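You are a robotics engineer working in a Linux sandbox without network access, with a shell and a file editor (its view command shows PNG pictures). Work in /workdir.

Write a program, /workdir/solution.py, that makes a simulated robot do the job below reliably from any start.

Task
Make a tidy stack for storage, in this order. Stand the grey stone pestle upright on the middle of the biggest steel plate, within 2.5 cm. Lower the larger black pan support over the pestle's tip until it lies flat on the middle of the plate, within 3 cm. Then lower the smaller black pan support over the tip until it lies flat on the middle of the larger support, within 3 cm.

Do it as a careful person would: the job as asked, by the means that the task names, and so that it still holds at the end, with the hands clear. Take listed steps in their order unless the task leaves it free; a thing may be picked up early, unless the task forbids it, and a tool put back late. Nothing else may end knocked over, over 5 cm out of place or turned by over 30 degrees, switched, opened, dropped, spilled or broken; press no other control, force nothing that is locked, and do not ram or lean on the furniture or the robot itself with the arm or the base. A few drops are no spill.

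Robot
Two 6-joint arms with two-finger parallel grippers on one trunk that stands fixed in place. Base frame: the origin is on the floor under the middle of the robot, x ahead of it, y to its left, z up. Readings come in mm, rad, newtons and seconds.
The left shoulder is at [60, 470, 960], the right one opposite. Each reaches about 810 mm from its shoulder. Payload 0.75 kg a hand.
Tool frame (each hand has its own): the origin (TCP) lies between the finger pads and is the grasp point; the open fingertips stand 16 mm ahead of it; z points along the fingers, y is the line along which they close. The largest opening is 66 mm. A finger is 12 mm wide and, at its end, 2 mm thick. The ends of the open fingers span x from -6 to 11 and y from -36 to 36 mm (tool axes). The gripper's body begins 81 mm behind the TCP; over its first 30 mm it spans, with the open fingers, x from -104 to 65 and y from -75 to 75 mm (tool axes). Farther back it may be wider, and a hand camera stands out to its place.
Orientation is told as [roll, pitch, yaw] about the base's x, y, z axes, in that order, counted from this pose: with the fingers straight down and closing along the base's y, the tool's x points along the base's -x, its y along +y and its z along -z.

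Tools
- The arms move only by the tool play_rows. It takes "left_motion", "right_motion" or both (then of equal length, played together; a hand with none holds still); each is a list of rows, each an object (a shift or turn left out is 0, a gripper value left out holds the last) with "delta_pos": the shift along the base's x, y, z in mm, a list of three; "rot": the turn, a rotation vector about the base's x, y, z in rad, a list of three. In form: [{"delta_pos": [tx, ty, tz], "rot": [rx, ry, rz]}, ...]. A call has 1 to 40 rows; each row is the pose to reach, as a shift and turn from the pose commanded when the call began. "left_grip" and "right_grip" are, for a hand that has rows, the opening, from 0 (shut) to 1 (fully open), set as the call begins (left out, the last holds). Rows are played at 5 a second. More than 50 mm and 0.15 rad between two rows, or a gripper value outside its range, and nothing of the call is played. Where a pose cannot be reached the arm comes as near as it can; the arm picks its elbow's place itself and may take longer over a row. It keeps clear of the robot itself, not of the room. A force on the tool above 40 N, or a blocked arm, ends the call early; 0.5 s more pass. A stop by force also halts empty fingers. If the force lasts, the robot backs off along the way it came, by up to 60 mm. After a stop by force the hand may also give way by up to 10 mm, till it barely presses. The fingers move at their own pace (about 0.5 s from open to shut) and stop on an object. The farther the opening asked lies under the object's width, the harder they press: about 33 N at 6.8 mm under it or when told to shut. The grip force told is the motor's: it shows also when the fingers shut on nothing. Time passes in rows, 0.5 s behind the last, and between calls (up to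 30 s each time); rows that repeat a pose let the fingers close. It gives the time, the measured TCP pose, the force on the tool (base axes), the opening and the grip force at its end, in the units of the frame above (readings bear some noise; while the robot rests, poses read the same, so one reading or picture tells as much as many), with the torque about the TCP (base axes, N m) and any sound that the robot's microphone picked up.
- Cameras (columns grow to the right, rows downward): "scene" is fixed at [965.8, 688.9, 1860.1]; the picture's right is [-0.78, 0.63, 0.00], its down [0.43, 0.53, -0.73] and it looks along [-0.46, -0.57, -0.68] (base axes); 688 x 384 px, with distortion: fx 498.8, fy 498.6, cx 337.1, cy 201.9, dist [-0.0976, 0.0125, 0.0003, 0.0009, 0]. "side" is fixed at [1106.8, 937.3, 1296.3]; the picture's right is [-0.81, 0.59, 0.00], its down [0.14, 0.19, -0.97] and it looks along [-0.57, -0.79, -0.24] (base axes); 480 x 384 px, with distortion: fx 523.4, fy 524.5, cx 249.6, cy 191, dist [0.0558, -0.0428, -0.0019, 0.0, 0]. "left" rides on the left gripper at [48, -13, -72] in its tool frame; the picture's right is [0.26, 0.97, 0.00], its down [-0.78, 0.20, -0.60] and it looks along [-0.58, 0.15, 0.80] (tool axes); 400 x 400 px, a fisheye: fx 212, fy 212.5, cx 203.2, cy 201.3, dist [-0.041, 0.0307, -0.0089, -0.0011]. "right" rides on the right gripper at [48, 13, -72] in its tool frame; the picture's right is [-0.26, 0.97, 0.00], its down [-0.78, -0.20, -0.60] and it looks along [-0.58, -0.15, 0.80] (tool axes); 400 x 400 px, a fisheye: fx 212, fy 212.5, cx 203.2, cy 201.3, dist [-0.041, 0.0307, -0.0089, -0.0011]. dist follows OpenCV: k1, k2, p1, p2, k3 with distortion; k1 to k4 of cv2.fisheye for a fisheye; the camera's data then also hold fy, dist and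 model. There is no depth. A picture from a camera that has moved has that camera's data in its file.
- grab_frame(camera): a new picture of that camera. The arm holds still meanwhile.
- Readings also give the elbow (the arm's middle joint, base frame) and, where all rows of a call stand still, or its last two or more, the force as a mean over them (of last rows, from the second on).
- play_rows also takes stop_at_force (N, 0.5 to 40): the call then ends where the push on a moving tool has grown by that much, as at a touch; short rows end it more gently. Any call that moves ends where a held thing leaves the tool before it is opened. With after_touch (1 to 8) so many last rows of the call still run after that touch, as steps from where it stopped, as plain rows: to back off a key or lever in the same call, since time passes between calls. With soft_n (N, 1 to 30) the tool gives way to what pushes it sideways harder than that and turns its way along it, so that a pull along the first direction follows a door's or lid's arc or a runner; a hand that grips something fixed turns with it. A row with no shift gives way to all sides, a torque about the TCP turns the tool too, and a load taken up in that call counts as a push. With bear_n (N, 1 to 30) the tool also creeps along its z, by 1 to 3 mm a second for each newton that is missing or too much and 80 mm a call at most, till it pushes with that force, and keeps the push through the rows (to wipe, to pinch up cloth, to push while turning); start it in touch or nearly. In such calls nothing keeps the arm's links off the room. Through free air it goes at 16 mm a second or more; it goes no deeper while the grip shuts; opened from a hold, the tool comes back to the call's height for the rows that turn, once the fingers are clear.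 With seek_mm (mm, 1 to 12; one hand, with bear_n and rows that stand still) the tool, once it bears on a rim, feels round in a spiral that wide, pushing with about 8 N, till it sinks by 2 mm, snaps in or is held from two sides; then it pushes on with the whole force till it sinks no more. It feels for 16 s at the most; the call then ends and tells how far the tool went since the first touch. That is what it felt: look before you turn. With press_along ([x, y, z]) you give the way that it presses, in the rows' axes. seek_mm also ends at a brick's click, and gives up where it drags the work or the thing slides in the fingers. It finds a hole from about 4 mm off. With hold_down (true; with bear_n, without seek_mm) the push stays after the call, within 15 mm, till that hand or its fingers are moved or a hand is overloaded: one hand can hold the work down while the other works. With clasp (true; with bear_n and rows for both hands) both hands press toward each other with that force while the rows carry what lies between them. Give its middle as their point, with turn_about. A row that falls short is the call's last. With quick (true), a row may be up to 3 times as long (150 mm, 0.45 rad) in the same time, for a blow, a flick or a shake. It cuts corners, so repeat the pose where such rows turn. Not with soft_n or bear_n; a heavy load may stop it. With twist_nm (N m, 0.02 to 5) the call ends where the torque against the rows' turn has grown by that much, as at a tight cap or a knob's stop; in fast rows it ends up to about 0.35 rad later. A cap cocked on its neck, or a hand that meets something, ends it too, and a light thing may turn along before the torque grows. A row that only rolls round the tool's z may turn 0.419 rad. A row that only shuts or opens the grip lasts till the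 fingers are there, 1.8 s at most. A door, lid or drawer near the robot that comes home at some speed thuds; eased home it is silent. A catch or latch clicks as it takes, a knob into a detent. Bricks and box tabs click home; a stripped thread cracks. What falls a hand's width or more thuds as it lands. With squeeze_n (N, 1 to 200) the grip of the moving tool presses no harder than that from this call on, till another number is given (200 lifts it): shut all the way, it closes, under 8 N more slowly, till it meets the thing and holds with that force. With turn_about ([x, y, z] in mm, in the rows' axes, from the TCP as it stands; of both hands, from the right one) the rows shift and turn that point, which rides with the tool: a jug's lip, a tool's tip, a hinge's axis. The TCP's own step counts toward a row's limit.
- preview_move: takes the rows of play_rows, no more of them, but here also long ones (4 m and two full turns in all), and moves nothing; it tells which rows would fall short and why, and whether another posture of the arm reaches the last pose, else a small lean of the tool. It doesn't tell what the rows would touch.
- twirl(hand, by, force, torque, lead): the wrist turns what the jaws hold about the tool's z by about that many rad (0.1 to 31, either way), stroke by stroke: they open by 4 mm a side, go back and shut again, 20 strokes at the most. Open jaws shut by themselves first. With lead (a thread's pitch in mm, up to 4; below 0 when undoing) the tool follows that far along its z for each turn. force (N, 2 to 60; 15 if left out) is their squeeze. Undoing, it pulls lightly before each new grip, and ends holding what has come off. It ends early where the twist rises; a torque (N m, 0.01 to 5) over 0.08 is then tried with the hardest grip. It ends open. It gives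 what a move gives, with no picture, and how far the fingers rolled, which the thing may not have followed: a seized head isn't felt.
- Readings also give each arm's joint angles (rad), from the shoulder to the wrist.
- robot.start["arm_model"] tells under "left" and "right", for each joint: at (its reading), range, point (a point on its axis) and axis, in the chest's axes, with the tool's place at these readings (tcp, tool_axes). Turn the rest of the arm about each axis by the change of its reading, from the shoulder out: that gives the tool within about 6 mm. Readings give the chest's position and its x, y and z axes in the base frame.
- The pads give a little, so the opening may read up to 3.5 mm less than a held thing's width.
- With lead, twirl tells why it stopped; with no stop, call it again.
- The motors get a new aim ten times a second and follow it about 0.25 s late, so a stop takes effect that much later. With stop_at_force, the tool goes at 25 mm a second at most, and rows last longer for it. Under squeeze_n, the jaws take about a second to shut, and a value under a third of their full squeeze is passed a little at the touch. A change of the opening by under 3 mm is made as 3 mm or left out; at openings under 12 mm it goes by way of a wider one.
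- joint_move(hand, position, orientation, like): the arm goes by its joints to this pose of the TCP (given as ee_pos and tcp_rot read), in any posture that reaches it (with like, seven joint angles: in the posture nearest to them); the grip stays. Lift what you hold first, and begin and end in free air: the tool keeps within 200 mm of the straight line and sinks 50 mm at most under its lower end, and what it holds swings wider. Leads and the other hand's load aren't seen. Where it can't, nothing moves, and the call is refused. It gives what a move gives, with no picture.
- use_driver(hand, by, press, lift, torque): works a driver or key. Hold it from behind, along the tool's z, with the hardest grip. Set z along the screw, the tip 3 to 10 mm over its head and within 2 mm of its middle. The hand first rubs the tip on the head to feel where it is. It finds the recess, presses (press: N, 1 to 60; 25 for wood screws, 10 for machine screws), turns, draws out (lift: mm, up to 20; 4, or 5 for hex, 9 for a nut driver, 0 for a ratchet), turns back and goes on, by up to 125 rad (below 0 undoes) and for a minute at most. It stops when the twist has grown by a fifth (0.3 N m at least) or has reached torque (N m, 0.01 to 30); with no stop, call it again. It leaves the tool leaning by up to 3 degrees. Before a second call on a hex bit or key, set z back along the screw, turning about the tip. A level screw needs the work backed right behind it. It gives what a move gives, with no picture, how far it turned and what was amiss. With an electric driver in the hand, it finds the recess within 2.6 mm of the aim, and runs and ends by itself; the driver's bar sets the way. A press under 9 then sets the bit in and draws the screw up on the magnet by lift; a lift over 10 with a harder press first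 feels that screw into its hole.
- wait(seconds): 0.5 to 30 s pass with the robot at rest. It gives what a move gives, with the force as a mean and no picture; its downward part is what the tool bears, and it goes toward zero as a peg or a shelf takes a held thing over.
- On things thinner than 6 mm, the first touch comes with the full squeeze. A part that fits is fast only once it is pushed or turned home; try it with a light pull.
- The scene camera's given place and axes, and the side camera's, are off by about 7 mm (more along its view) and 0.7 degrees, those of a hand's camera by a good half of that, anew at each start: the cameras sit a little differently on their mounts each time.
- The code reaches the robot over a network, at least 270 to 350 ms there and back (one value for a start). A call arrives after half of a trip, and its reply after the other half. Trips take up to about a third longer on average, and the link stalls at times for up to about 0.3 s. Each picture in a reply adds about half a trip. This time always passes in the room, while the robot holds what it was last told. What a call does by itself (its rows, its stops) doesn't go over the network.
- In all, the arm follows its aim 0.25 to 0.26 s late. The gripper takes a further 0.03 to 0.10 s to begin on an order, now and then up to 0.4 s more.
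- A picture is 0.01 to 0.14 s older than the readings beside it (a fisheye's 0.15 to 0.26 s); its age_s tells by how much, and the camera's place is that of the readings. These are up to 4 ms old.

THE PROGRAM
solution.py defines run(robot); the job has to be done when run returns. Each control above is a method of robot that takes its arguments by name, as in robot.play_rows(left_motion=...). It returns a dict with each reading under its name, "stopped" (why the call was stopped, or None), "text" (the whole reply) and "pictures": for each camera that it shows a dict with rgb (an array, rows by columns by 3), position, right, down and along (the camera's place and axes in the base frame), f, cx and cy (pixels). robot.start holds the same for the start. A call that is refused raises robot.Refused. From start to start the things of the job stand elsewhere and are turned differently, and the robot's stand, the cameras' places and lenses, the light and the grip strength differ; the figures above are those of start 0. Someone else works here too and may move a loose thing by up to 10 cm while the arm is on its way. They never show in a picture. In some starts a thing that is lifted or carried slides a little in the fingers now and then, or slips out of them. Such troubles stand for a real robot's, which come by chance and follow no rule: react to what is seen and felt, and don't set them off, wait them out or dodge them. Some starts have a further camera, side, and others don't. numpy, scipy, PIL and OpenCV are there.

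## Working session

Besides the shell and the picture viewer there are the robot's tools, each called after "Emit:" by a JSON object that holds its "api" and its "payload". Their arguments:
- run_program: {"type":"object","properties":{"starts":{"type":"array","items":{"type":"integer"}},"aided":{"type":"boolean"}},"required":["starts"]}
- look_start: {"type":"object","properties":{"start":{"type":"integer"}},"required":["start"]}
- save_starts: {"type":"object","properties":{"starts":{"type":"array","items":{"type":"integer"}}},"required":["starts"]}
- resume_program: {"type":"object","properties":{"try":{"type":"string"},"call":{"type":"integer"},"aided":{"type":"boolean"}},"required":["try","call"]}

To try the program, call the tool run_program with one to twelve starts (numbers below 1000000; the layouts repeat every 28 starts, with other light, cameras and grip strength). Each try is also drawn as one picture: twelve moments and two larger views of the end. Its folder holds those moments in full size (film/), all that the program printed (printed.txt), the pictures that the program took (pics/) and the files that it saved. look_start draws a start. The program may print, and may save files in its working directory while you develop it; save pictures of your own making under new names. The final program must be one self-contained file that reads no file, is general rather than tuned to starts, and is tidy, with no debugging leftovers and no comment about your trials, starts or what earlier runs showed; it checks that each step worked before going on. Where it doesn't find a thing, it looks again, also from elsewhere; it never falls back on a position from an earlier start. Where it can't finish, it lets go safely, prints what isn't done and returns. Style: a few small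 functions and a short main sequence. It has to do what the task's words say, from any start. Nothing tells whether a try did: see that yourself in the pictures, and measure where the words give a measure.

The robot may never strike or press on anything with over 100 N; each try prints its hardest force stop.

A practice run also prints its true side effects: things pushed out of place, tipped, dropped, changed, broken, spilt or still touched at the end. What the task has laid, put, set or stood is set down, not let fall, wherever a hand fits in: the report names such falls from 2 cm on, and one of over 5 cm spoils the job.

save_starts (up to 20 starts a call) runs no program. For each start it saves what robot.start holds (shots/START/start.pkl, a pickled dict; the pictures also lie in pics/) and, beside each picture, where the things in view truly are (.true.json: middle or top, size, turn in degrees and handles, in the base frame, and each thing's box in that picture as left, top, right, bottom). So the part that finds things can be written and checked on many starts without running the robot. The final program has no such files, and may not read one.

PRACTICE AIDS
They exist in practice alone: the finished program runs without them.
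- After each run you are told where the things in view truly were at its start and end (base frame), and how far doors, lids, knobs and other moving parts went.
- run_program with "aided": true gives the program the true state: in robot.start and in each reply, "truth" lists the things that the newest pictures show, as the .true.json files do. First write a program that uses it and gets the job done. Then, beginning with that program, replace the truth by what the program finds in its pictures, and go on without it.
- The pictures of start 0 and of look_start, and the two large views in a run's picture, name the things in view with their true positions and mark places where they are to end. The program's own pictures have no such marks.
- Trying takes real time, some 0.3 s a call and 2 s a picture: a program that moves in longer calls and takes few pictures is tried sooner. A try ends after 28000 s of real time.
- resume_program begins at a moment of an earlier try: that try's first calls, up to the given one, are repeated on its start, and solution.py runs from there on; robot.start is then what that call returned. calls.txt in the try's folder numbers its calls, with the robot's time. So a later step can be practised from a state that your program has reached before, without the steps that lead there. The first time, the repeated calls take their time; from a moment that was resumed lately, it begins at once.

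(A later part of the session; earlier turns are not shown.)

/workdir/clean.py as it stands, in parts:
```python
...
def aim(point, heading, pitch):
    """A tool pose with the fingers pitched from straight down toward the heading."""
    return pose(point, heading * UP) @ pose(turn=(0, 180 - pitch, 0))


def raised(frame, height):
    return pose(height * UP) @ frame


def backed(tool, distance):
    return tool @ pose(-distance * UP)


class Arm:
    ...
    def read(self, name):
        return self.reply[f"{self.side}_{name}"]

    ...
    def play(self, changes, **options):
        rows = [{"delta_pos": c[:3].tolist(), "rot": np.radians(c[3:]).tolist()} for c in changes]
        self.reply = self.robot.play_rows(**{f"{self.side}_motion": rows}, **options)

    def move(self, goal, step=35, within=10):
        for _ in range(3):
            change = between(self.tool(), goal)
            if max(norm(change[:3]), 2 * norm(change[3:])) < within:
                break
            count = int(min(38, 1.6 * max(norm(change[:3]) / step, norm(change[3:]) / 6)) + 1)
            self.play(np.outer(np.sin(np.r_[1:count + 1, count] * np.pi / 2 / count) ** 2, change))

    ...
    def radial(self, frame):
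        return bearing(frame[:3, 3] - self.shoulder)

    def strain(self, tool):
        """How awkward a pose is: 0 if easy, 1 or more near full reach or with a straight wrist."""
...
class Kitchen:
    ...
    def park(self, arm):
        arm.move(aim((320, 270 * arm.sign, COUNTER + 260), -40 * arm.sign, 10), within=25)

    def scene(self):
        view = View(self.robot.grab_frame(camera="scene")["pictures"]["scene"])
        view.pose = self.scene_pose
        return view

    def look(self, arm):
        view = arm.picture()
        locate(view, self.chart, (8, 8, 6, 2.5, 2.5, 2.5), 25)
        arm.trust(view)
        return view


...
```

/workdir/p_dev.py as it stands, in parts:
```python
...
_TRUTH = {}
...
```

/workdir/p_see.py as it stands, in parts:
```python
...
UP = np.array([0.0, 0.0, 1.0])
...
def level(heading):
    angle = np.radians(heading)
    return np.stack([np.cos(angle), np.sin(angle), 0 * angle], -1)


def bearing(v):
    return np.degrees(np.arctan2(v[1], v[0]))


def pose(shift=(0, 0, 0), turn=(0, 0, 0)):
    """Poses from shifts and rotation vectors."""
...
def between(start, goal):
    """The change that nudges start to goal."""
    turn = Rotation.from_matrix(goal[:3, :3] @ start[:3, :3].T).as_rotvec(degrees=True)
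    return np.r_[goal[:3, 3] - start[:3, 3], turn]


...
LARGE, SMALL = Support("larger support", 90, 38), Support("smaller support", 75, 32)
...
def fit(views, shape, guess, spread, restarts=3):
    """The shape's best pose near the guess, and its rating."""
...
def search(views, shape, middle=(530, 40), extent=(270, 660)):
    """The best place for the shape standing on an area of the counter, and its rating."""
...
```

View /workdir/start0/pics/000_scene.png

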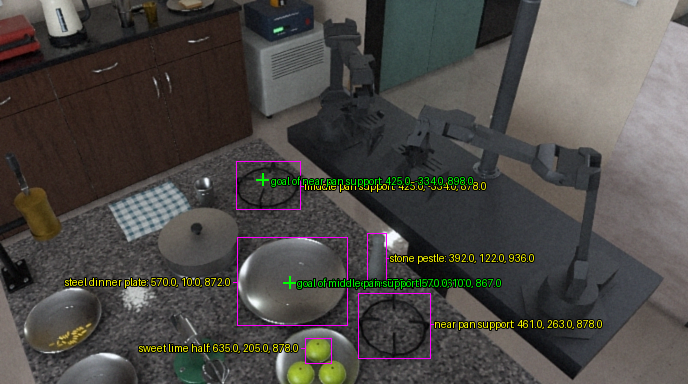

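View /workdir/v/z1.png

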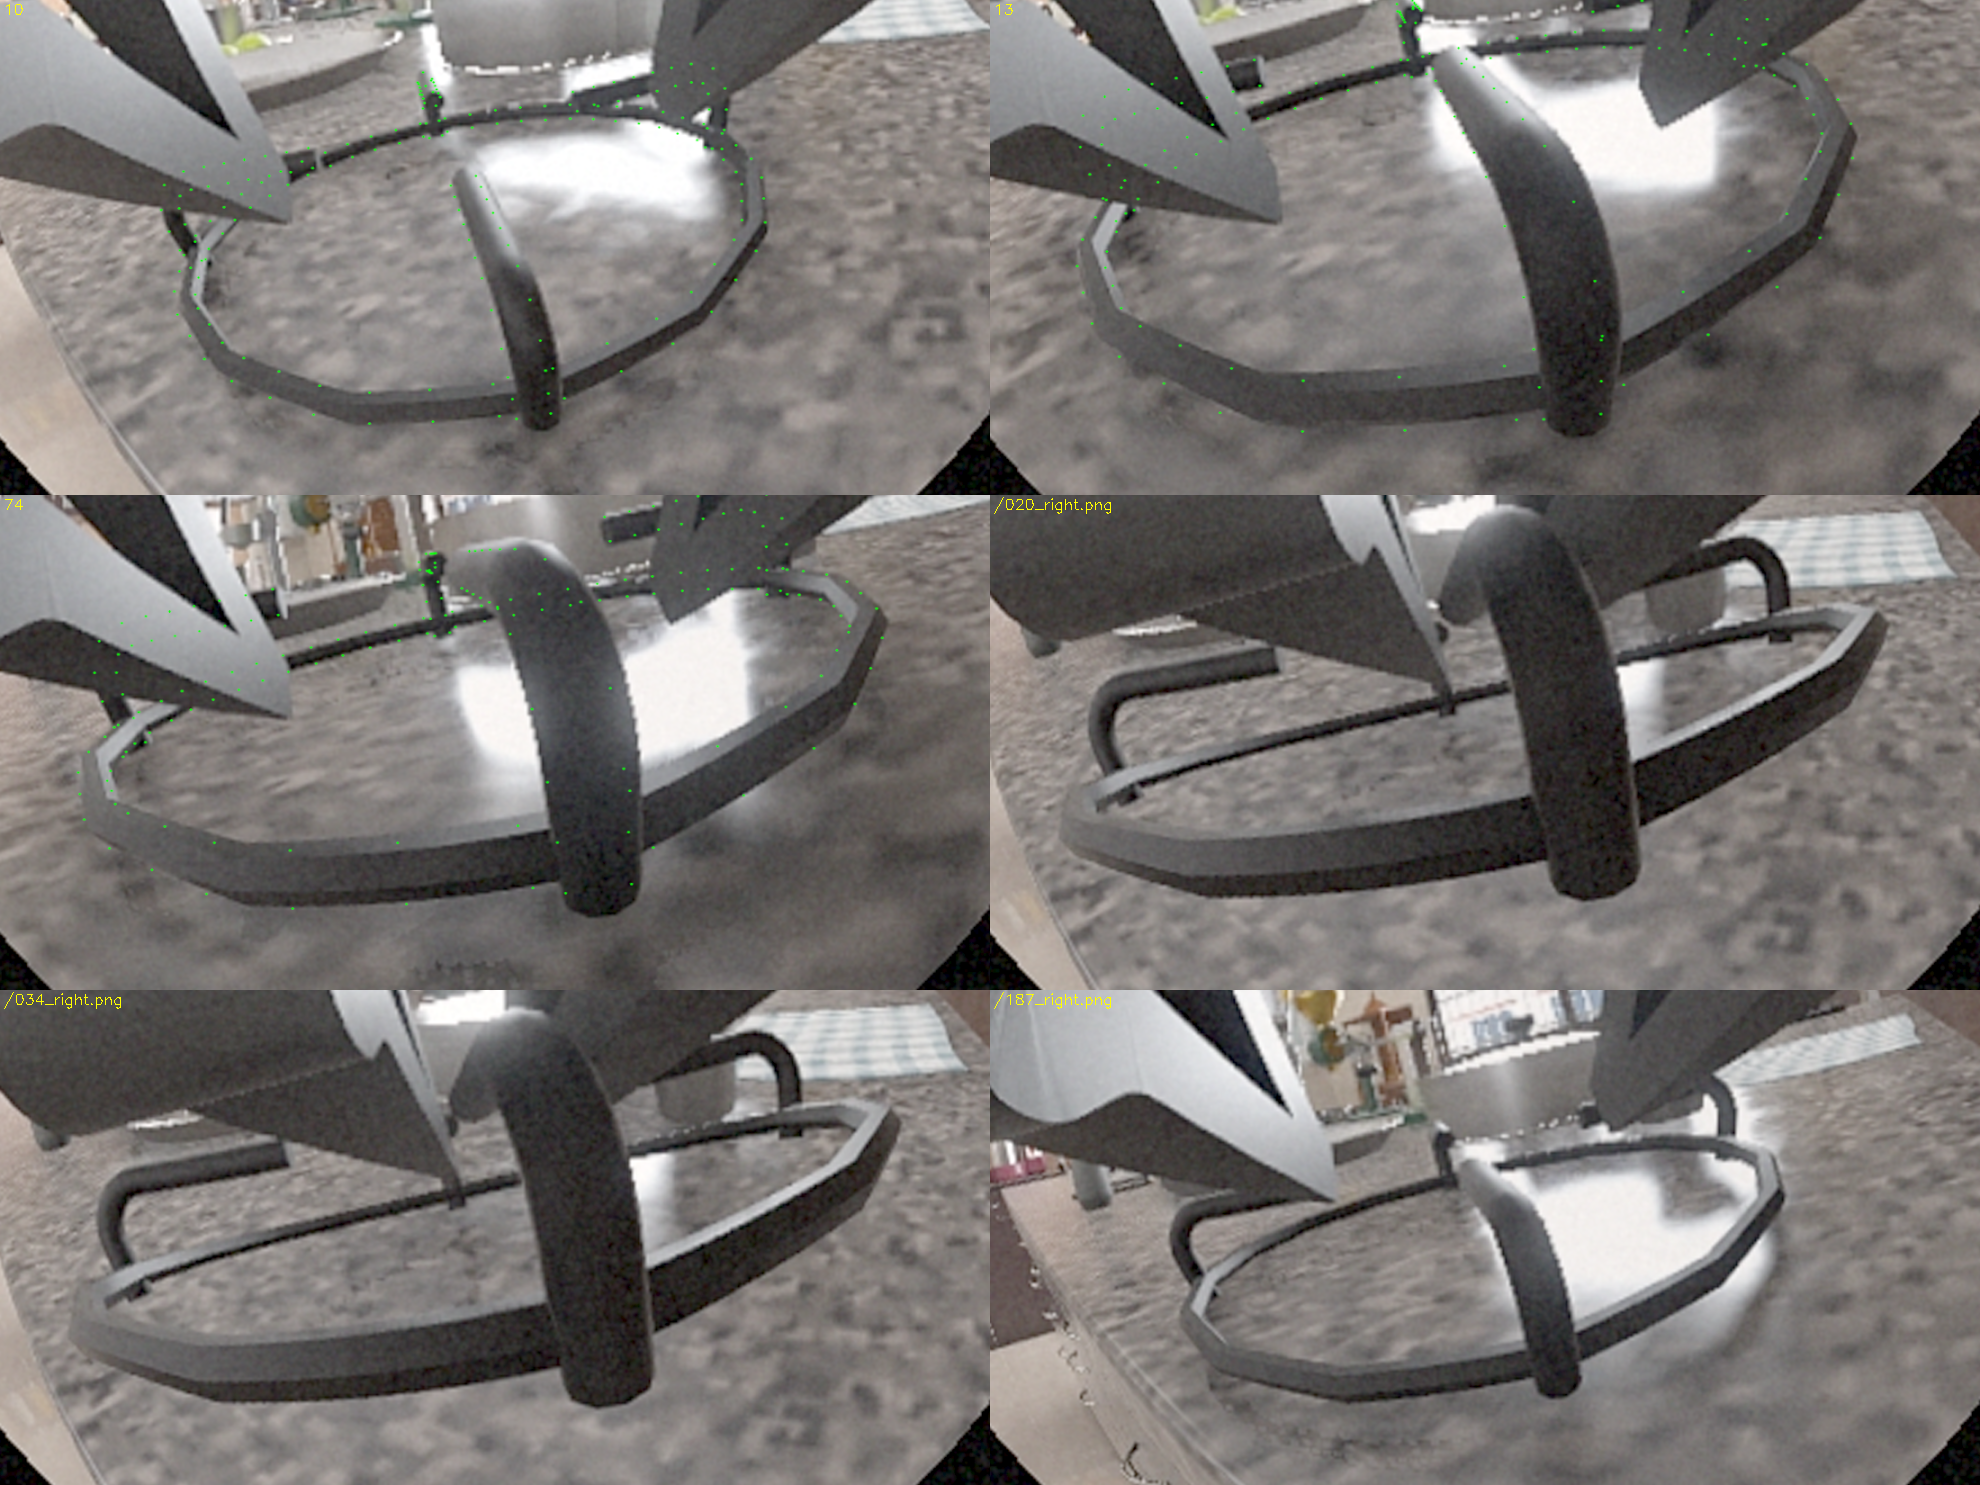

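```bash
cd /workdir && cat shots/0/pics/000_scene.true.json | head -c 3500; ls runs; cat runs/009*/printed.txt | tail -40 | cut -c1-250
```

```text
{"time_s": 0.0, "things": [{"name": "stone pestle", "centre": [392.0, 122.0, 936.0], "size": [42.0, 42.0, 152.0], "yaw": -16.0, "tilt": 0, "foot_top_z": [860.0, 1012.0], "handles": [[392.0, 122.0, 960.0]], "box": [367, 233, 386, 282]}, {"name": "steel dinner plate", "centre": [570.0, 10.0, 872.0], "size": [270.0, 270.0, 24.0], "yaw": 90.0, "tilt": 0, "foot_top_z": [860.0, 884.0], "box": [237, 237, 347, 325]}, {"name": "middle pan support", "centre": [425.0, -334.0, 878.0], "size": [189.0, 189.0, 37.0], "yaw": -90.0, "tilt": 0, "foot_top_z": [860.0, 897.0], "box": [236, 161, 300, 209]}, {"name": "near pan support", "centre": [461.0, 263.0, 878.0], "size": [159.0, 159.0, 37.0], "yaw": 3.0, "tilt": 0, "foot_top_z": [860.0, 897.0], "box": [358, 293, 430, 358]}, {"name": "fourth top prep drawer", "centre": [440.0, 165.0, 717.0], "handles": [[311.0, 165.0, 732.0]], "moves": "slides", "axis": [-1.0, 0.0, 0.0], "now": 0.0, "shut_open": [0.0, 290.0]}, {"name": "sweet lime half", "centre": [635.0, 205.0, 878.0], "size": [58.0, 55.0, 28.0], "yaw": -90.0, "tilt": 0, "foot_top_z": [864.0, 892.0], "box": [305, 338, 331, 363]}]}003_start0
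004_start0
005_start0
006_start0
007_start0
008_start0
009_start0
[327] t=597.5 right n=6 d=[  0.2  -1.1 -44.7] r=[ 0.2 -0.1 -0.7] -> [362.1, -410.8, 889.5] F=[1.5, -2.5, 5.4] w=6.3 gf=24.4 q=[ -16.   66.   50. -128.]    
[328] t=599.3 right n=4 d=[0. 0. 0.] r=[0. 0. 0.] -> [362.7, -410.5, 889.9] F=[1.5, 0.1, 5.7] w=46.5 gf=0.0 q=[ -16.   66.   50. -128.] {'right_grip': 0.7, 'squeeze_n': 200}   
[329] t=601.2 right n=5 d=[-18.3 -27.   31. ] r=[-0.1  0.5  0.5] -> [339.2, -435.0, 910.9] F=[1.2, 2.3, -10.3] w=46.5 gf=0.1 q=[ -23.   57.   58. -123.]    
[330] t=602.4 right n=2 d=[ 5.2 -2.5 10. ] r=[-0.6 -1.3 -0.3] -> [345.3, -437.6, 920.6] F=[1.2, 2.2, -11.6] w=46.5 gf=0.0 q=[ -23.   56.   58. -121.]    
   [331] locate n=69 [ 0.1  0.2  1.  -0.1  0.1  0. ] cam z=79
      fit larger support r=0.44 at [ 383.1 -382.   859.9] tilt [-0. -0.] yaw 147 moved [ 0.7 -0.9 -0.1  0.  -0.  -0.4]  | true[381.0, -386.0, 878.0] tilt 0 yaw -78.0 err [2.1 4.  0.4]
[332] t=605.4 right n=6 d=[ 16.4  26.2 -32.4] r=[-0.1 -0.6 -0.3] -> [366.2, -414.7, 898.3] F=[-0.2, -2.6, 6.9] w=46.5 gf=0.2 q=[ -16.   65.   50. -127.]    
[333] t=606.9 right n=3 d=[ -4.5   3.3 -10.1] r=[1.  1.8 0.2] -> [361.5, -412.0, 888.9] F=[1.1, -2.3, 6.4] w=46.5 gf=0.0 q=[ -16.   66.   50. -128.]    
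[334] t=610.5 right n=7 d=[0. 0. 0.] r=[0. 0. 0.] -> [360.7, -411.2, 887.8] F=[0.6, 0.1, 6.0] w=6.3 gf=28.0 q=[ -16.   66.   50. -129.] {'right_grip': 0, 'squeeze_n': 22}   
[335] t=612.6 right n=6 d=[ 0.  0. 45.] r=[0. 0. 0.] -> [355.5, -410.4, 920.1] F=[-0.4, 0.4, -15.6] w=6.6 gf=27.9 q=[ -16.   59.   55. -116.]    
[336] t=614.8 right n=7 d=[0. 0. 0.] r=[0. 0. 0.] -> [360.0, -411.3, 932.8] F=[1.6, -1.3, 5.1] w=6.6 gf=28.3 q=[ -16.   58.   56. -116.]    
RESULT 48 -12 45 got [  2.6   0.1 -11. ] squeeze 22 28.3 tilt 20 w 6.3 6.6
[338] t=617.4 right n=6 d=[  0.7   0.1 -45. ] r=[-0.1 -0.3 -0.3] -> [361.1, -412.1, 888.0] F=[-0.1, -1.6, 3.4] w=6.3 gf=27.9 q=[ -16.   66.   50. -128.]    
[339] t=619.2 right n=4 d=[0. 0. 0.] r=[0. 0. 0.] -> [361.3, -411.8, 888.1] F=[-0.9, 1.1, 5.0] w=46.2 gf=0.0 q=[ -16.   66.   50. -128.] {'right_grip': 0.7, 'squeeze_n': 200}   
[340] t=621.0 right n=5 d=[-16.7 -26.4  31.9] r=[0.1 0.3 0. ] -> [340.3, -436.0, 911.2] F=[-0.5, 2.3, -10.5] w=46.2 gf=0.0 q=[ -23.   57.   58. -123.]    
[341] t=622.3 right n=2 d=[ 4.3 -2.2  8.8] r=[-0.9 -1.5 -0.1] -> [344.8, -438.0, 919.3] F=[0.2, -0.3, -10.5] w=46.2 gf=0.0 q=[ -23.   57.   58. -122.]    
   [342] locate n=63 [ 0.3 -0.6 -0.2  0.1 -0.   0. ] cam z=77
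      fit larger support r=0.43 at [ 382.2 -382.5  860. ] tilt [-0. -0.] yaw 148 moved [-0.9 -0.4  0.1  0.  -0.   0.6]  | true[380.0, -386.0, 878.0] tilt 0 yaw -77.0 err [2.2 3.5 0.5]
[343] t=625.3 right n=6 d=[ 16.1  26.4 -31.1] r=[-0.2 -0.3  1.1] -> [365.3, -413.7, 899.0] F=[0.9, -2.3, 7.0] w=46.2 gf=0.0 q=[ -16.   65.   50. -127.]    
[344] t=626.8 right n=3 d=[ -4.4   2.1 -10.8] r=[ 0.9  1.9 -0.2] -> [361.7, -410.6, 887.4] F=[2.8, -1.7, 7.4] w=46.2 gf=0.0 q=[ -16.   66.   50. -129.]    
[345] t=628.0 right n=2 d=[-0.8 -1.   0.8] r=[-0.1  0.4 -0.2] -> [360.1, -411.7, 885.8] F=[-0.9, -1.1, 1.8] w=46.2 gf=0.1 q=[ -16.   65.   50. -127.]    
[346] t=631.9 right n=7 d=[0. 0. 0.] r=[0. 0. 0.] -> [359.9, -411.7, 885.7] F=[-3.5, 1.4, 1.8] w=6.3 gf=28.1 q=[ -16.   65.   50. -127.] {'right_grip': 0, 'squeeze_n': 27}   
[347] t=633.9 right n=6 d=[ 0.  0. 45.] r=[0. 0. 0.] -> [354.2, -410.7, 919.3] F=[1.4, 2.5, -14.8] w=6.3 gf=28.9 q=[ -16.   57.   55. -115.]    
[348] t=636.1 right n=7 d=[0. 0. 0.] r=[0. 0. 0.] -> [359.4, -411.6, 931.9] F=[0.0, -0.4, 5.1] w=6.3 gf=29.1 q=[ -16.   57.   56. -115.]    
RESULT 48 -12 45 got [  0.4  -0.6 -13.4] squeeze 27 29.1 tilt 21 w 6.3 6.3
[350] t=638.7 right n=6 d=[  0.5  -0.1 -46.2] r=[ 0.4 -0.  -0.7] -> [359.3, -412.0, 886.6] F=[3.2, -0.6, 5.6] w=6.3 gf=28.6 q=[ -16.   65.   50. -127.]    
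[351] t=640.5 right n=4 d=[0. 0. 0.] r=[0. 0. 0.] -> [360.1, -411.5, 887.0] F=[1.9, 0.1, 5.8] w=46.2 gf=0.0 q=[ -16.   66.   50. -128.] {'right_grip': 0.7, 'squeeze_n': 200}   
[352] t=642.4 right n=5 d=[-16.  -27.1  33.1] r=[-0.4 -0.4  0.6] -> [340.1, -436.6, 910.0] F=[0.9, 2.0, -11.1] w=46.2 gf=0.0 q=[ -23.   57.   58. -123.]    
[353] t=643.6 right n=2 d=[ 4.  -2.  10.1] r=[-0.9 -1.6  0. ] -> [344.1, -439.1, 920.0] F=[0.9, 2.2, -11.0] w=46.2 gf=0.1 q=[ -23.   56.   58. -122.]    
   [354] locate n=59 [-0.1  0.1 -0.2 -0.1  0.  -0. ] cam z=78
      fit larger support r=0.45 at [ 380.2 -383.4  860. ] tilt [-0. -0.] yaw 147 moved [-2.  -0.9  0.   0.  -0.  -1.1]  | true[378.0, -387.0, 878.0] tilt 0 yaw -78.0 err [2.2 3.6 0.5]
[355] t=646.7 right n=6 d=[ 14.3  26.9 -31.4] r=[ 0.3 -0.1 -1.2] -> [363.7, -414.6, 898.3] F=[2.5, -3.1, 6.4] w=46.2 gf=0.1 q=[ -16.   66.   50. -127.]    
[356] t=648.1 right n=3 d=[-5.3  2.4 -9.7] r=[0.7 1.8 0.2] -> [358.3, -412.3, 889.3] F=[1.0, -1.2, 5.2] w=46.2 gf=0.0 q=[ -16.   66.   50. -128.]    
[357] t=650.7 right n=7 d=[0. 0. 0.] r=[0. 0. 0.] -> [358.1, -412.3, 889.0] F=[1.9, -3.1, 5.0] w=6.3 gf=33.6 q=[ -16.   66.   50. -128.] {'right_grip': 0, 'squeeze_n': 200}   
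[358] t=652.8 right n=6 d=[ 0.  0. 45.] r=[0. 0. 0.] -> [352.1, -412.0, 920.8] F=[-0.4, 0.1, -14.9] w=6.6 gf=33.0 q=[ -16.   58.   54. -115.]    
[359] t=655.0 right n=7 d=[0. 0. 0.] r=[0. 0. 0.] -> [355.5, -411.0, 932.7] F=[1.1, -1.3, 4.9] w=6.6 gf=33.7 q=[ -16.   58.   55. -115.]    
RESULT 48 -12 45 got [  2.9  -0.  -11.4] squeeze 200 33.7 tilt 20 w 6.3 6.6
[361] t=657.6 right n=6 d=[  2.6  -1.3 -43.7] r=[ 0.1 -0.3 -0.6] -> [359.5, -412.5, 889.6] F=[1.2, -1.9, 5.6] w=6.3 gf=33.6 q=[ -16.   66.   50. -127.]    
[362] t=659.4 right n=4 d=[0. 0. 0.] r=[0. 0. 0.] -> [360.1, -412.0, 890.0] F=[2.9, -1.2, 5.5] w=46.2 gf=0.0 q=[ -16.   66.   50. -128.] {'right_grip': 0.7, 'squeeze_n': 200}   
cpu 43.975556422
```

```bash
cd /workdir && for r in 005 006 007 008 009; do echo $r; grep RESULT runs/${r}*/printed.txt | cut -c1-150; done; ls runs/009*; ls runs/009*/pics | head
```

```text
005
006
RESULT 50 33 45 squeeze 200 25.0 tilt 0 w 0.0 [-0.8, 2.5, 6.9] [-0.2, 0.1, -0.36]
RESULT 50 33 45 squeeze 26 25.1 tilt 0 w 0.0 [-1.4, 2.6, 6.9] [-0.2, 0.08, -0.33]
RESULT 50 33 45 squeeze 21 25.0 tilt 0 w 0.0 [-0.3, 3.2, 6.8] [-0.21, 0.1, -0.32]
RESULT 50 33 45 squeeze 17 25.1 tilt 0 w 0.0 [-1.0, 3.5, 6.5] [-0.23, 0.09, -0.29]
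RESULT 50 27 45 squeeze 200 25.3 tilt 0 w 0.0 [-0.3, 3.4, 6.7] [-0.23, 0.16, -0.31]
RESULT 50 27 45 squeeze 26 25.7 tilt 0 w 0.0 [-0.5, 4.3, 6.3] [-0.22, 0.14, -0.37]
RESULT 50 27 45 squeeze 21 25.4 tilt 0 w 0.0 [0.5, 3.2, 6.4] [-0.21, 0.13, -0.36]
RESULT 50 27 45 squeeze 17 26.4 tilt 0 w 0.0 [-1.0, 3.2, 7.2] [-0.21, 0.11, -0.31]
RESULT 50 38 45 squeeze 200 25.4 tilt 0 w 0.0 [-0.6, 2.1, 8.0] [-0.21, 0.13, -0.3]
RESULT 50 38 45 squeeze 26 25.9 tilt 0 w 0.0 [-0.9, 2.6, 6.6] [-0.21, 0.15, -0.31]
RESULT 50 38 45 squeeze 21 26.0 tilt 0 w 0.0 [0.4, 2.9, 7.3] [-0.21, 0.16, -0.29]
RESULT 50 38 45 squeeze 17 26.1 tilt 0 w 0.0 [0.6, 3.3, 6.4] [-0.24, 0.14, -0.31]
RESULT 50 33 55 squeeze 200 25.8 tilt 0 w 0.0 [-0.3, 2.2, 6.8] [-0.19, -0.03, -0.36]
RESULT 50 33 55 squeeze 26 26.3 tilt 0 w 0.0 [-0.1, 3.9, 5.7] [-0.17, -0.05, -0.35]
RESULT 50 33 55 squeeze 21 25.6 tilt 0 w 0.0 [-0.9, 2.9, 6.9] [-0.17, -0.01, -0.36]
RESULT 50 33 55 squeeze 17 26.1 tilt 0 w 0.0 [-0.5, 2.2, 5.9] [-0.15, -0.07, -0.35]
RESULT 48 33 30 squeeze 200 26.6 tilt 0 w 0.0 [4.6, 4.3, 5.0] [-0.14, 0.3, -0.24]
RESULT 48 33 30 squeeze 26 25.7 tilt 0 w 0.0 [4.4, 4.4, 5.7] [-0.16, 0.33, -0.23]
RESULT 48 33 30 squeeze 21 25.6 tilt 0 w 0.0 [5.2, 3.9, 5.0] [-0.2, 0.33, -0.17]
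RESULT 48 33 30 squeeze 17 26.2 tilt 0 w 0.0 [4.7, 2.9, 5.7] [-0.17, 0.32, -0.17]
RESULT 60 33 55 squeeze 200 26.2 tilt 0 w 0.0 [-0.6, 3.3, 8.0] [-0.18, -0.07, -0.36]
RESULT 60 33 55 squeeze 26 26.3 tilt 0 w 0.0 [-1.1, 3.1, 6.6] [-0.18, -0.08, -0.36]
RESULT 60 33 55 squeeze 21 25.8 tilt 0 w 0.0 [-2.2, 2.8, 7.1] [-0.2, -0.08, -0.35]
RESULT 60 33 55 squeeze 17 25.8 tilt 0 w 0.0 [-1.0, 2.3, 7.1] [-0.15, -0.06, -0.34]
007
RESULT 50 33 45 squeeze 200 32.8 tilt 32 w 9.8 [-0.1, -0.7, 6.2] [0.18, 0.24, 0.33]
RESULT 50 27 45 squeeze 200 33.0 tilt 31 w 7.7 [1.6, 0.4, 4.5] [-0.01, 0.33, 0.34]
RESULT 50 38 45 squeeze 200 32.9 tilt 3 w 9.4 [1.3, 0.7, 4.0] [-0.12, 0.41, 0.34]
RESULT 50 38 45 squeeze 26 32.8 tilt 3 w 9.4 [1.6, 1.2, 4.9] [-0.07, 0.38, 0.32]
RESULT 50 38 45 squeeze 21 20.1 tilt 33 w 9.8 [0.2, -1.3, 7.3] [0.2, 0.24, 0.4]
RESULT 50 33 55 squeeze 200 33.1 tilt 29 w 9.8 [1.1, 2.7, 2.4] [-0.49, 0.1, -0.28]
RESULT 48 33 30 squeeze 200 32.7 tilt 31 w 9.4 [0.0, 0.5, 6.2] [0.0, 0.38, 0.27]
RESULT 60 33 55 squeeze 200 33.0 tilt 29 w 9.8 [1.1, 0.7, 5.3] [-0.17, -0.02, -0.09]
008
RESULT 48 4 45 got [ 1.1 -0.3  4.4] squeeze 17 0.2 tilt 0 w 0.0 0.0
RESULT 48 8 45 got [ 2.2 -0.4  9. ] squeeze 17 0.1 tilt 0 w 0.0 0.0
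RESULT 48 12 45 got [ 2.8 -0.5 11.4] squeeze 17 0.1 tilt 0 w 0.7 0.7
RESULT 48 4 58 got [5.7 0.2 4.4] squeeze 17 10.8 tilt 0 w 0.0 0.0
RESULT 48 8 58 got [ 2.  -0.4  7.5] squeeze 17 2.3 tilt 0 w 0.0 0.0
RESULT 48 12 58 got [ 1.7 -0.4 11.4] squeeze 17 0.0 tilt 0 w 0.0 0.0
RESULT 48 8 30 got [ 1.7 -0.3  7.3] squeeze 17 1.4 tilt 0 w 0.0 0.0
RESULT 48 -12 45 got [  2.8   0.2 -12.7] squeeze 17 21.1 tilt 0 w 9.8 0.0
009
RESULT 48 4 45 got [2.6 0.8 5. ] squeeze 17 16.4 tilt 20 w 9.8 9.8
RESULT 48 4 45 got [ 2.6 -0.8  5.1] squeeze 22 19.3 tilt 20 w 9.8 9.8
RESULT 48 4 45 got [ 1.3 -0.8  2.9] squeeze 27 28.9 tilt 22 w 9.8 9.8
RESULT 48 4 45 got [2.5 0.2 3.9] squeeze 200 32.5 tilt 20 w 9.8 9.8
RESULT 48 8 45 got [2.6 0.7 7.3] squeeze 17 16.4 tilt 19 w 9.8 9.8
RESULT 48 8 45 got [3.6 0.1 8.3] squeeze 22 20.9 tilt 20 w 9.8 9.8
RESULT 48 8 45 got [2.7 0.6 7.4] squeeze 27 25.2 tilt 13 w 9.8 9.8
RESULT 48 8 45 got [ 3.  -0.7  7.7] squeeze 200 32.6 tilt 14 w 9.4 9.8
RESULT 48 12 45 got [ 1.8  0.  11. ] squeeze 17 16.8 tilt 18 w 9.8 9.8
RESULT 48 12 45 got [ 2.8  0.4 11.4] squeeze 22 19.9 tilt 18 w 9.8 9.8
RESULT 48 12 45 got [ 1.5 -0.6 10.7] squeeze 27 28.7 tilt 19 w 9.8 9.8
RESULT 48 12 45 got [ 2.3 -0.8 11.6] squeeze 200 32.9 tilt 16 w 9.4 9.4
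RESULT 48 4 58 got [2.6 0.4 3.3] squeeze 17 14.0 tilt 0 w 9.8 0.0
RESULT 48 4 58 got [ 1.5 -0.6  4.2] squeeze 22 20.9 tilt 20 w 9.8 9.8
RESULT 48 4 58 got [ 1.8 -0.9  4.2] squeeze 27 28.1 tilt 20 w 9.8 9.8
RESULT 48 4 58 got [2.  0.2 3.6] squeeze 200 32.7 tilt 20 w 9.8 9.8
RESULT 48 8 58 got [1.9 0.2 7.7] squeeze 17 16.9 tilt 20 w 9.8 9.8
RESULT 48 8 58 got [3.1 0.5 7.8] squeeze 22 20.8 tilt 20 w 9.8 9.8
RESULT 48 8 58 got [ 2.4 -0.8  7.1] squeeze 27 28.2 tilt 20 w 9.8 9.8
RESULT 48 8 58 got [1.5 0.6 7. ] squeeze 200 32.6 tilt 1 w 9.8 9.8
RESULT 48 12 58 got [ 1.6 -0.5 11.3] squeeze 17 16.4 tilt 19 w 9.8 9.8
RESULT 48 12 58 got [ 2.3  0.6 11.4] squeeze 22 21.6 tilt 0 w 9.8 0.0
RESULT 48 12 58 got [ 1.3 -1.7 11. ] squeeze 27 25.0 tilt 20 w 9.8 9.8
RESULT 48 12 58 got [ 2.5 -0.3 11.2] squeeze 200 33.2 tilt 16 w 9.8 9.4
RESULT 48 8 30 got [ 3.  -0.5  7.8] squeeze 17 13.3 tilt 0 w 9.8 0.0
RESULT 48 8 30 got [1.2 0.5 8.4] squeeze 22 20.0 tilt 19 w 9.8 9.8
RESULT 48 8 30 got [3.2 0.3 7.9] squeeze 27 25.4 tilt 0 w 9.8 0.0
RESULT 48 8 30 got [2.  0.2 8.3] squeeze 200 25.8 tilt 0 w 9.8 0.0
RESULT 48 -12 45 got [  2.1  -0.5 -11.3] squeeze 17 25.4 tilt 20 w 6.6 6.6
RESULT 48 -12 45 got [  2.6   0.1 -11. ] squeeze 22 28.3 tilt 20 w 6.3 6.6
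RESULT 48 -12 45 got [  0.4  -0.6 -13.4] squeeze 27 29.1 tilt 21 w 6.3 6.3
RESULT 48 -12 45 got [  2.9  -0.  -11.4] squeeze 200 33.7 tilt 20 w 6.3 6.6
calls.txt
film
film.png
log.pkl
pics
printed.txt
solution.py
000_left.json
000_left.png
000_right.json
000_right.png
000_scene.json
000_scene.png
000_side.json
000_side.png
004_scene.json
004_scene.png
```

```bash
cd /workdir && cat > x2.py <<'EOF'


def track(k, arm, thing):
    view, old = k.look(arm), k.places[thing]
    frame, rating = fit([view], thing, old, (4, 4, 0.5, 0, 0, 4))
    if rating < 0.2:
        frame, rating = search([view, k.scene()], thing, old[:2, 3], (130, 130))
    k.places[thing] = frame
    return norm(between(old, frame)[:3])


def side_grip(thing, azimuth, hand, pitch, lean, t0, h0):
    """Radial pinch on the upright."""
    return (pose(turn=azimuth * UP) @ pose((thing.radius, 0, 0), (0, lean, 0)) @ aim((1.5 + (11 - lean) * 0.25, hand * t0, h0), 90 * hand, pitch))


def pick(k, thing, *a):
    options = []
    for arm, azimuth, hand in itertools.product(k.arms, range(0, 360, 90), (1, -1)):
        tool = k.places[thing] @ side_grip(thing, azimuth, hand, *a)
        swing = (bearing(tool[:3, 2]) - arm.radial(tool) + 180) % 360 - 180
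        options.append((arm.strain(tool) + ((swing + 20 * arm.sign) / 70) ** 2, arm, azimuth, hand))
    return min(options, key=lambda o: o[0])[1:]


def run(robot):
    k = Kitchen(robot)
    for thing, variants in ((LARGE, ((48, 11, -5, 20), (48, 11, -5, 23), (48, 11, -9, 21), (48, 0, -5, 20), (48, 18, -5, 21), (55, 11, -4, 19), (55, 11, -4, 24), (48, 11, 0, 20), (40, 11, -7, 21))),
                            (SMALL, ((55, 11, -4, 19), (55, 11, -4, 24), (55, 11, -9, 21), (55, 0, -4, 19)))):
        first = True
        for a in variants:
            places = k.places
            while True:
                arm, azimuth, hand = pick(k, thing, *a)
                grip = side_grip(thing, azimuth, hand, *a)
                if first:
                    arm.move(backed(places[thing] @ grip, 110)); first = False
                    arm.grip(0.45)
                    track(k, arm, thing)
                    continue
                arm.move(backed(places[thing] @ grip, 50), 20, 4)
                if track(k, arm, thing) < 10: break
            arm.move(backed(places[thing] @ grip, 20), 15, 2)
            track(k, arm, thing)
            arm.move(places[thing] @ grip, 10, 1.5)
            track(k, arm, thing)
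            got = between(grip, inv(places[thing]) @ arm.tool())
            got = np.r_[got[:3] @ level(azimuth), got[:3] @ level(azimuth + 90 * hand), got[2]]
            arm.grip(0)
            low = arm.tool(); w = arm.read('width')
            arm.move(raised(low, 85), 15, 20)
            view = k.look(arm)
            t1 = _TRUTH[thing.name][0]
            arm.play(np.outer([10, 25, 30, 15, 5, 0, 0], [0, 0.5, 1, 0, 0, 0]))
            view = k.look(arm)
            t = _TRUTH[thing.name][0]
            fit([view], thing, arm.tool() @ inv(low) @ places[thing], (4, 4, 8, 5, 5, 4))
            print('RESULT', thing.name, a, 'hand', hand, 'got r,t,h', got, 'force', arm.read('grasp_force'), 'tilt', t1['tilt'], t['tilt'], 'foot', t['foot_top_z'], 'w', w, arm.read('width'))
            if arm.read('width') > 3: arm.move(raised(low, 1), 12, 4)
            arm.grip(0.45)
        arm.move(backed(arm.tool(), 100), 15)
        k.park(arm)
EOF
cat p_see.py p_move.py > clean.py; cat clean.py x2.py p_dev.py > solution.py; python3 -c "import solution"
```

```text
(no output)
```

Emit:
{"api": "run_program", "payload": {"starts": [0], "aided": true}}

```text
start 0: the program ran to its end; ended at 509 s after 265 calls; force stops 1, the hardest at 40 N; side effects: none; picture: runs/010_start0/film.png
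truly, at the start (base frame, mm): stone pestle middle [392.0, 122.0, 936.0], turned -16.0 degrees; steel dinner plate middle [570.0, 10.0, 872.0], turned 90.0 degrees; middle pan support middle [425.0, -334.0, 878.0], turned -90.0 degrees; near pan support middle [461.0, 263.0, 878.0], turned 3.0 degrees; fourth top prep drawer middle [440.0, 165.0, 717.0], slid to 0.0 (shut 0.0, open 290.0); sweet lime half middle [635.0, 205.0, 878.0], turned -90.0 degrees
truly, at the end (base frame, mm): stone pestle middle [392.0, 122.0, 936.0], turned -16.0 degrees; steel dinner plate middle [570.0, 10.0, 872.0], turned 90.0 degrees; middle pan support middle [460.0, -433.0, 878.0], turned -85.0 degrees; near pan support middle [471.0, 252.0, 878.0], turned -29.0 degrees; mustard seed tumbler middle [600.0, -390.0, 895.0], turned -90.0 degrees; sweet lime half middle [635.0, 205.0, 878.0], turned -90.0 degrees; sweet lime half middle [645.0, 270.0, 878.0], turned -90.0 degrees; fruit plate middle [660.0, 235.0, 869.0], turned -90.0 degrees; spice box lid middle [700.0, -230.0, 932.0], turned -90.0 degrees
truly, parts that move: fourth top prep drawer slides from 0 (shut) to 290 (open) mm: 0 at the start, 0 to 0 on the way, 0 at the end; fifth top prep drawer slides from 0 (shut) to 290 (open) mm: 0 at the start, 0 to 0 on the way, 0 at the end; fifth middle prep drawer slides from 0 (shut) to 290 (open) mm: 0 at the start, 0 to 0 on the way, 0 at the end; coconut scraper crank turns from 0 (shut) to 360 (open) degrees: 0 at the start, 0 to 0 on the way, 0 at the end; coffee mill crank turns from 0 (shut) to 360 (open) degrees: 0 at the start, 0 to 0 on the way, 0 at the end
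4 gf=0.0 q=[   1.   74.   55. -117.]    
   [252] locate n=30 [ 0.1  0.5 -0.9 -0.1 -0.2 -0.1] cam z=33
      fit smaller support r=0.27 at [473.7 253.4 859.7] tilt [ 0. -0.] yaw 110 moved [-0.8  0.2  0.2  0.  -0.   0.5]  | true[475.0, 257.0, 878.0] tilt 0 yaw -25.0 err [-1.3 -3.6  0.2]
[253] t=482.4 left n=4 d=[  4.6 -14.4 -10.6] r=[0.2 0.1 0.6] -> [553.1, 293.3, 884.8] F=[-13.9, 3.2, 4.4] w=29.4 gf=0.1 q=[   3.   75.   53. -117.]    
   [254] locate n=0 [0. 0. 0. 0. 0. 0.] cam z=22
      fit smaller support r=0.24 at [474.7 252.8 859.9] tilt [ 0. -0.] yaw 110 moved [ 1.  -0.6  0.2  0.   0.   0.6]  | true[475.0, 255.0, 878.0] tilt 0 yaw -26.0 err [-0.3 -2.2  0.4]
[255] t=485.1 left n=4 d=[0. 0. 0.] r=[0. 0. 0.] -> [553.8, 292.9, 884.7] F=[-13.4, 2.1, 3.4] w=14.3 gf=32.5 q=[   3.   75.   53. -117.] {'left_grip': 0}   
[256] t=488.2 left n=11 d=[ 0.  0. 85.] r=[0. 0. 0.] -> [554.1, 294.1, 943.8] F=[-0.4, -0.1, -14.1] w=14.3 gf=33.4 q=[   3.   66.   57. -103.]    
[257] t=489.8 left n=4 d=[-0.3 -1.2 25.9] r=[-1.1 -1.7  0.3] -> [554.4, 292.7, 969.4] F=[-1.1, -1.0, -12.2] w=14.3 gf=32.7 q=[   3.   66.   57. -102.]    
   [258] locate n=101 [ 0.1  0.4 -0.5  0.5 -0.1  0.6] cam z=106
[259] t=493.0 left n=7 d=[0. 0. 0.] r=[0. 0. 0.] -> [556.7, 292.1, 994.0] F=[5.9, 1.3, 2.7] w=14.3 gf=33.5 q=[   3.   66.   58. -102.]    
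   [260] locate n=148 [ 0.1  0.3 -0.6 -0.   0.   0.1] cam z=128
      fit smaller support r=0.24 at [483.9 248.8 963.2] tilt [-2.6 -0.1] yaw 105 moved [ 4.1 -4.1 -1.   0.2  0.  -5.7]  | true[480.0, 255.0, 983.0] tilt 3 yaw -27.0 err [ 3.1 -6.2 -1.4]
RESULT smaller support (55, 0, -4, 19) hand -1 got r,t,h [-1.6 -0.  -0.8] force 33.5 tilt 1 3 foot [959.0, 1007.0] w 14.3 14.3
[261] t=498.5 left n=16 d=[  -4.1   -0.4 -106.6] r=[-0.2  2.6 -0.2] -> [551.2, 290.7, 889.5] F=[1.0, 0.8, 2.3] w=14.3 gf=33.1 q=[   3.   75.   54. -117.]    
[262] t=500.3 left n=4 d=[0. 0. 0.] r=[0. 0. 0.] -> [551.2, 290.8, 889.3] F=[-3.6, 0.3, 1.6] w=29.4 gf=0.1 q=[   3.   75.   54. -117.] {'left_grip': 0.45}   
[263] t=503.6 left n=12 d=[-27.3  77.3  57.2] r=[0. 0. 0.] -> [525.8, 367.2, 935.7] F=[14.1, -0.1, -6.5] w=29.4 gf=0.0 q=[  -8.   67.   64. -113.]    
[264] t=505.0 left n=3 d=[-1.9  0.9 10.8] r=[ 0.4 -1.4 -0.1] -> [523.9, 367.9, 945.8] F=[16.0, 1.5, -4.5] w=29.4 gf=0.1 q=[  -8.   67.   64. -113.]    
[265] t=509.1 left n=16 d=[-198.   -89.5  182.6] r=[38.  25.5 28. ] -> [324.2, 279.9, 1141.0] F=[-8.0, 7.4, -11.8] w=29.4 gf=0.1 q=[36. -1. 91. -4.]    
cpu 82.462525162
```

```bash
cd /workdir; grep RESULT runs/010*/printed.txt | cut -c1-190; grep -n "stopped\|force\b.*stop\|above" runs/010*/printed.txt | grep -v RESULT | cut -c1-260 | head
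```

```text
RESULT larger support (48, 11, -5, 20) hand -1 got r,t,h [ 2.  -7.9 -1.3] force 32.4 tilt 24 27 foot [844.0, 1000.0] w 6.3 6.3
RESULT larger support (48, 11, -5, 23) hand -1 got r,t,h [-0.3 -0.1 -1.4] force 22.6 tilt 0 0 foot [860.0, 897.0] w 11.5 0.0
RESULT larger support (48, 11, -9, 21) hand -1 got r,t,h [-0.1 -5.3  0.1] force 26.2 tilt 3 3 foot [853.0, 899.0] w 6.6 0.0
RESULT larger support (48, 0, -5, 20) hand 1 got r,t,h [-88.  104.3   1.5] force 32.9 tilt 1 3 foot [934.0, 986.0] w 15.0 14.7
RESULT larger support (48, 18, -5, 21) hand 1 got r,t,h [ 4.4 -9.6  1.5] force 33.0 tilt 27 35 foot [840.0, 1025.0] w 6.3 6.3
RESULT larger support (55, 11, -4, 19) hand 1 got r,t,h [ 2.8 -8.9  1.3] force 33.0 tilt 28 35 foot [841.0, 1024.0] w 6.6 6.3
RESULT larger support (55, 11, -4, 24) hand 1 got r,t,h [  0.7 -10.2   0.2] force 23.7 tilt 0 0 foot [860.0, 897.0] w 12.2 0.0
RESULT larger support (48, 11, 0, 20) hand 1 got r,t,h [-81.3  70.9  10.1] force 0.1 tilt 0 0 foot [860.0, 897.0] w 0.0 0.0
RESULT larger support (40, 11, -7, 21) hand 1 got r,t,h [-0.4 -7.   0.5] force 33.0 tilt 27 36 foot [840.0, 1028.0] w 6.3 6.3
RESULT smaller support (55, 11, -4, 19) hand -1 got r,t,h [ 0.4 -6.4  1.5] force 32.7 tilt 19 21 foot [900.0, 1016.0] w 6.3 6.6
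RESULT smaller support (55, 11, -4, 24) hand -1 got r,t,h [ -0.8 -10.5  -0.3] force 23.6 tilt 0 0 foot [860.0, 897.0] w 6.3 0.0
RESULT smaller support (55, 11, -9, 21) hand -1 got r,t,h [ 1.1 -1.  -0.3] force 33.2 tilt 13 15 foot [917.0, 1012.0] w 6.3 6.6
RESULT smaller support (55, 0, -4, 19) hand -1 got r,t,h [-1.6 -0.  -0.8] force 33.5 tilt 1 3 foot [959.0, 1007.0] w 14.3 14.3
68:[50] t=103.3 right n=11 d=[ 0.  0. 85.] r=[0. 0. 0.] -> [282.2, -448.9, 915.2] F=[-2.4, -0.6, 0.0] w=0.0 gf=23.2 q=[ -37.   56.   66. -147.]  stopped in row 5 (right hand): the held thing left the tool; the commanded pose is now the measured one  
90:[67] t=134.5 right n=11 d=[ 0.  0. 85.] r=[0. 0. 0.] -> [409.8, -407.2, 942.2] F=[-2.8, -3.1, -0.4] w=0.0 gf=25.7 q=[ 35. -62.  59.  95.]  stopped in row 8 (right hand): the held thing left the tool; the commanded pose is now the measured one  
187:[143] t=268.1 right n=11 d=[ 0.  0. 85.] r=[0. 0. 0.] -> [460.6, -485.4, 953.7] F=[0.0, 0.1, -0.3] w=0.0 gf=23.1 q=[ -25.   50.   95. -114.]  stopped in row 11 (right hand): the held thing left the tool; the commanded pose is now the measured one  
225:[173] t=340.8 right n=4 d=[0. 0. 0.] r=[0. 0. 0.] -> [496.9, -484.8, 882.2] F=[-0.4, 0.0, 0.6] w=0.0 gf=0.1 q=[ -22.   66.   55. -107.] {'right_grip': 0} stopped in row 1 (right hand): the force on the tool passed its limit at 40 N (the readings are from a
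293:[225] t=437.4 left n=11 d=[ 0.  0. 85.] r=[0. 0. 0.] -> [535.6, 319.9, 955.8] F=[-4.9, -0.3, -0.1] w=0.0 gf=23.4 q=[  1.  73.  49. -92.]  stopped in row 11 (left hand): the held thing left the tool; the commanded pose is now the measured one  
```

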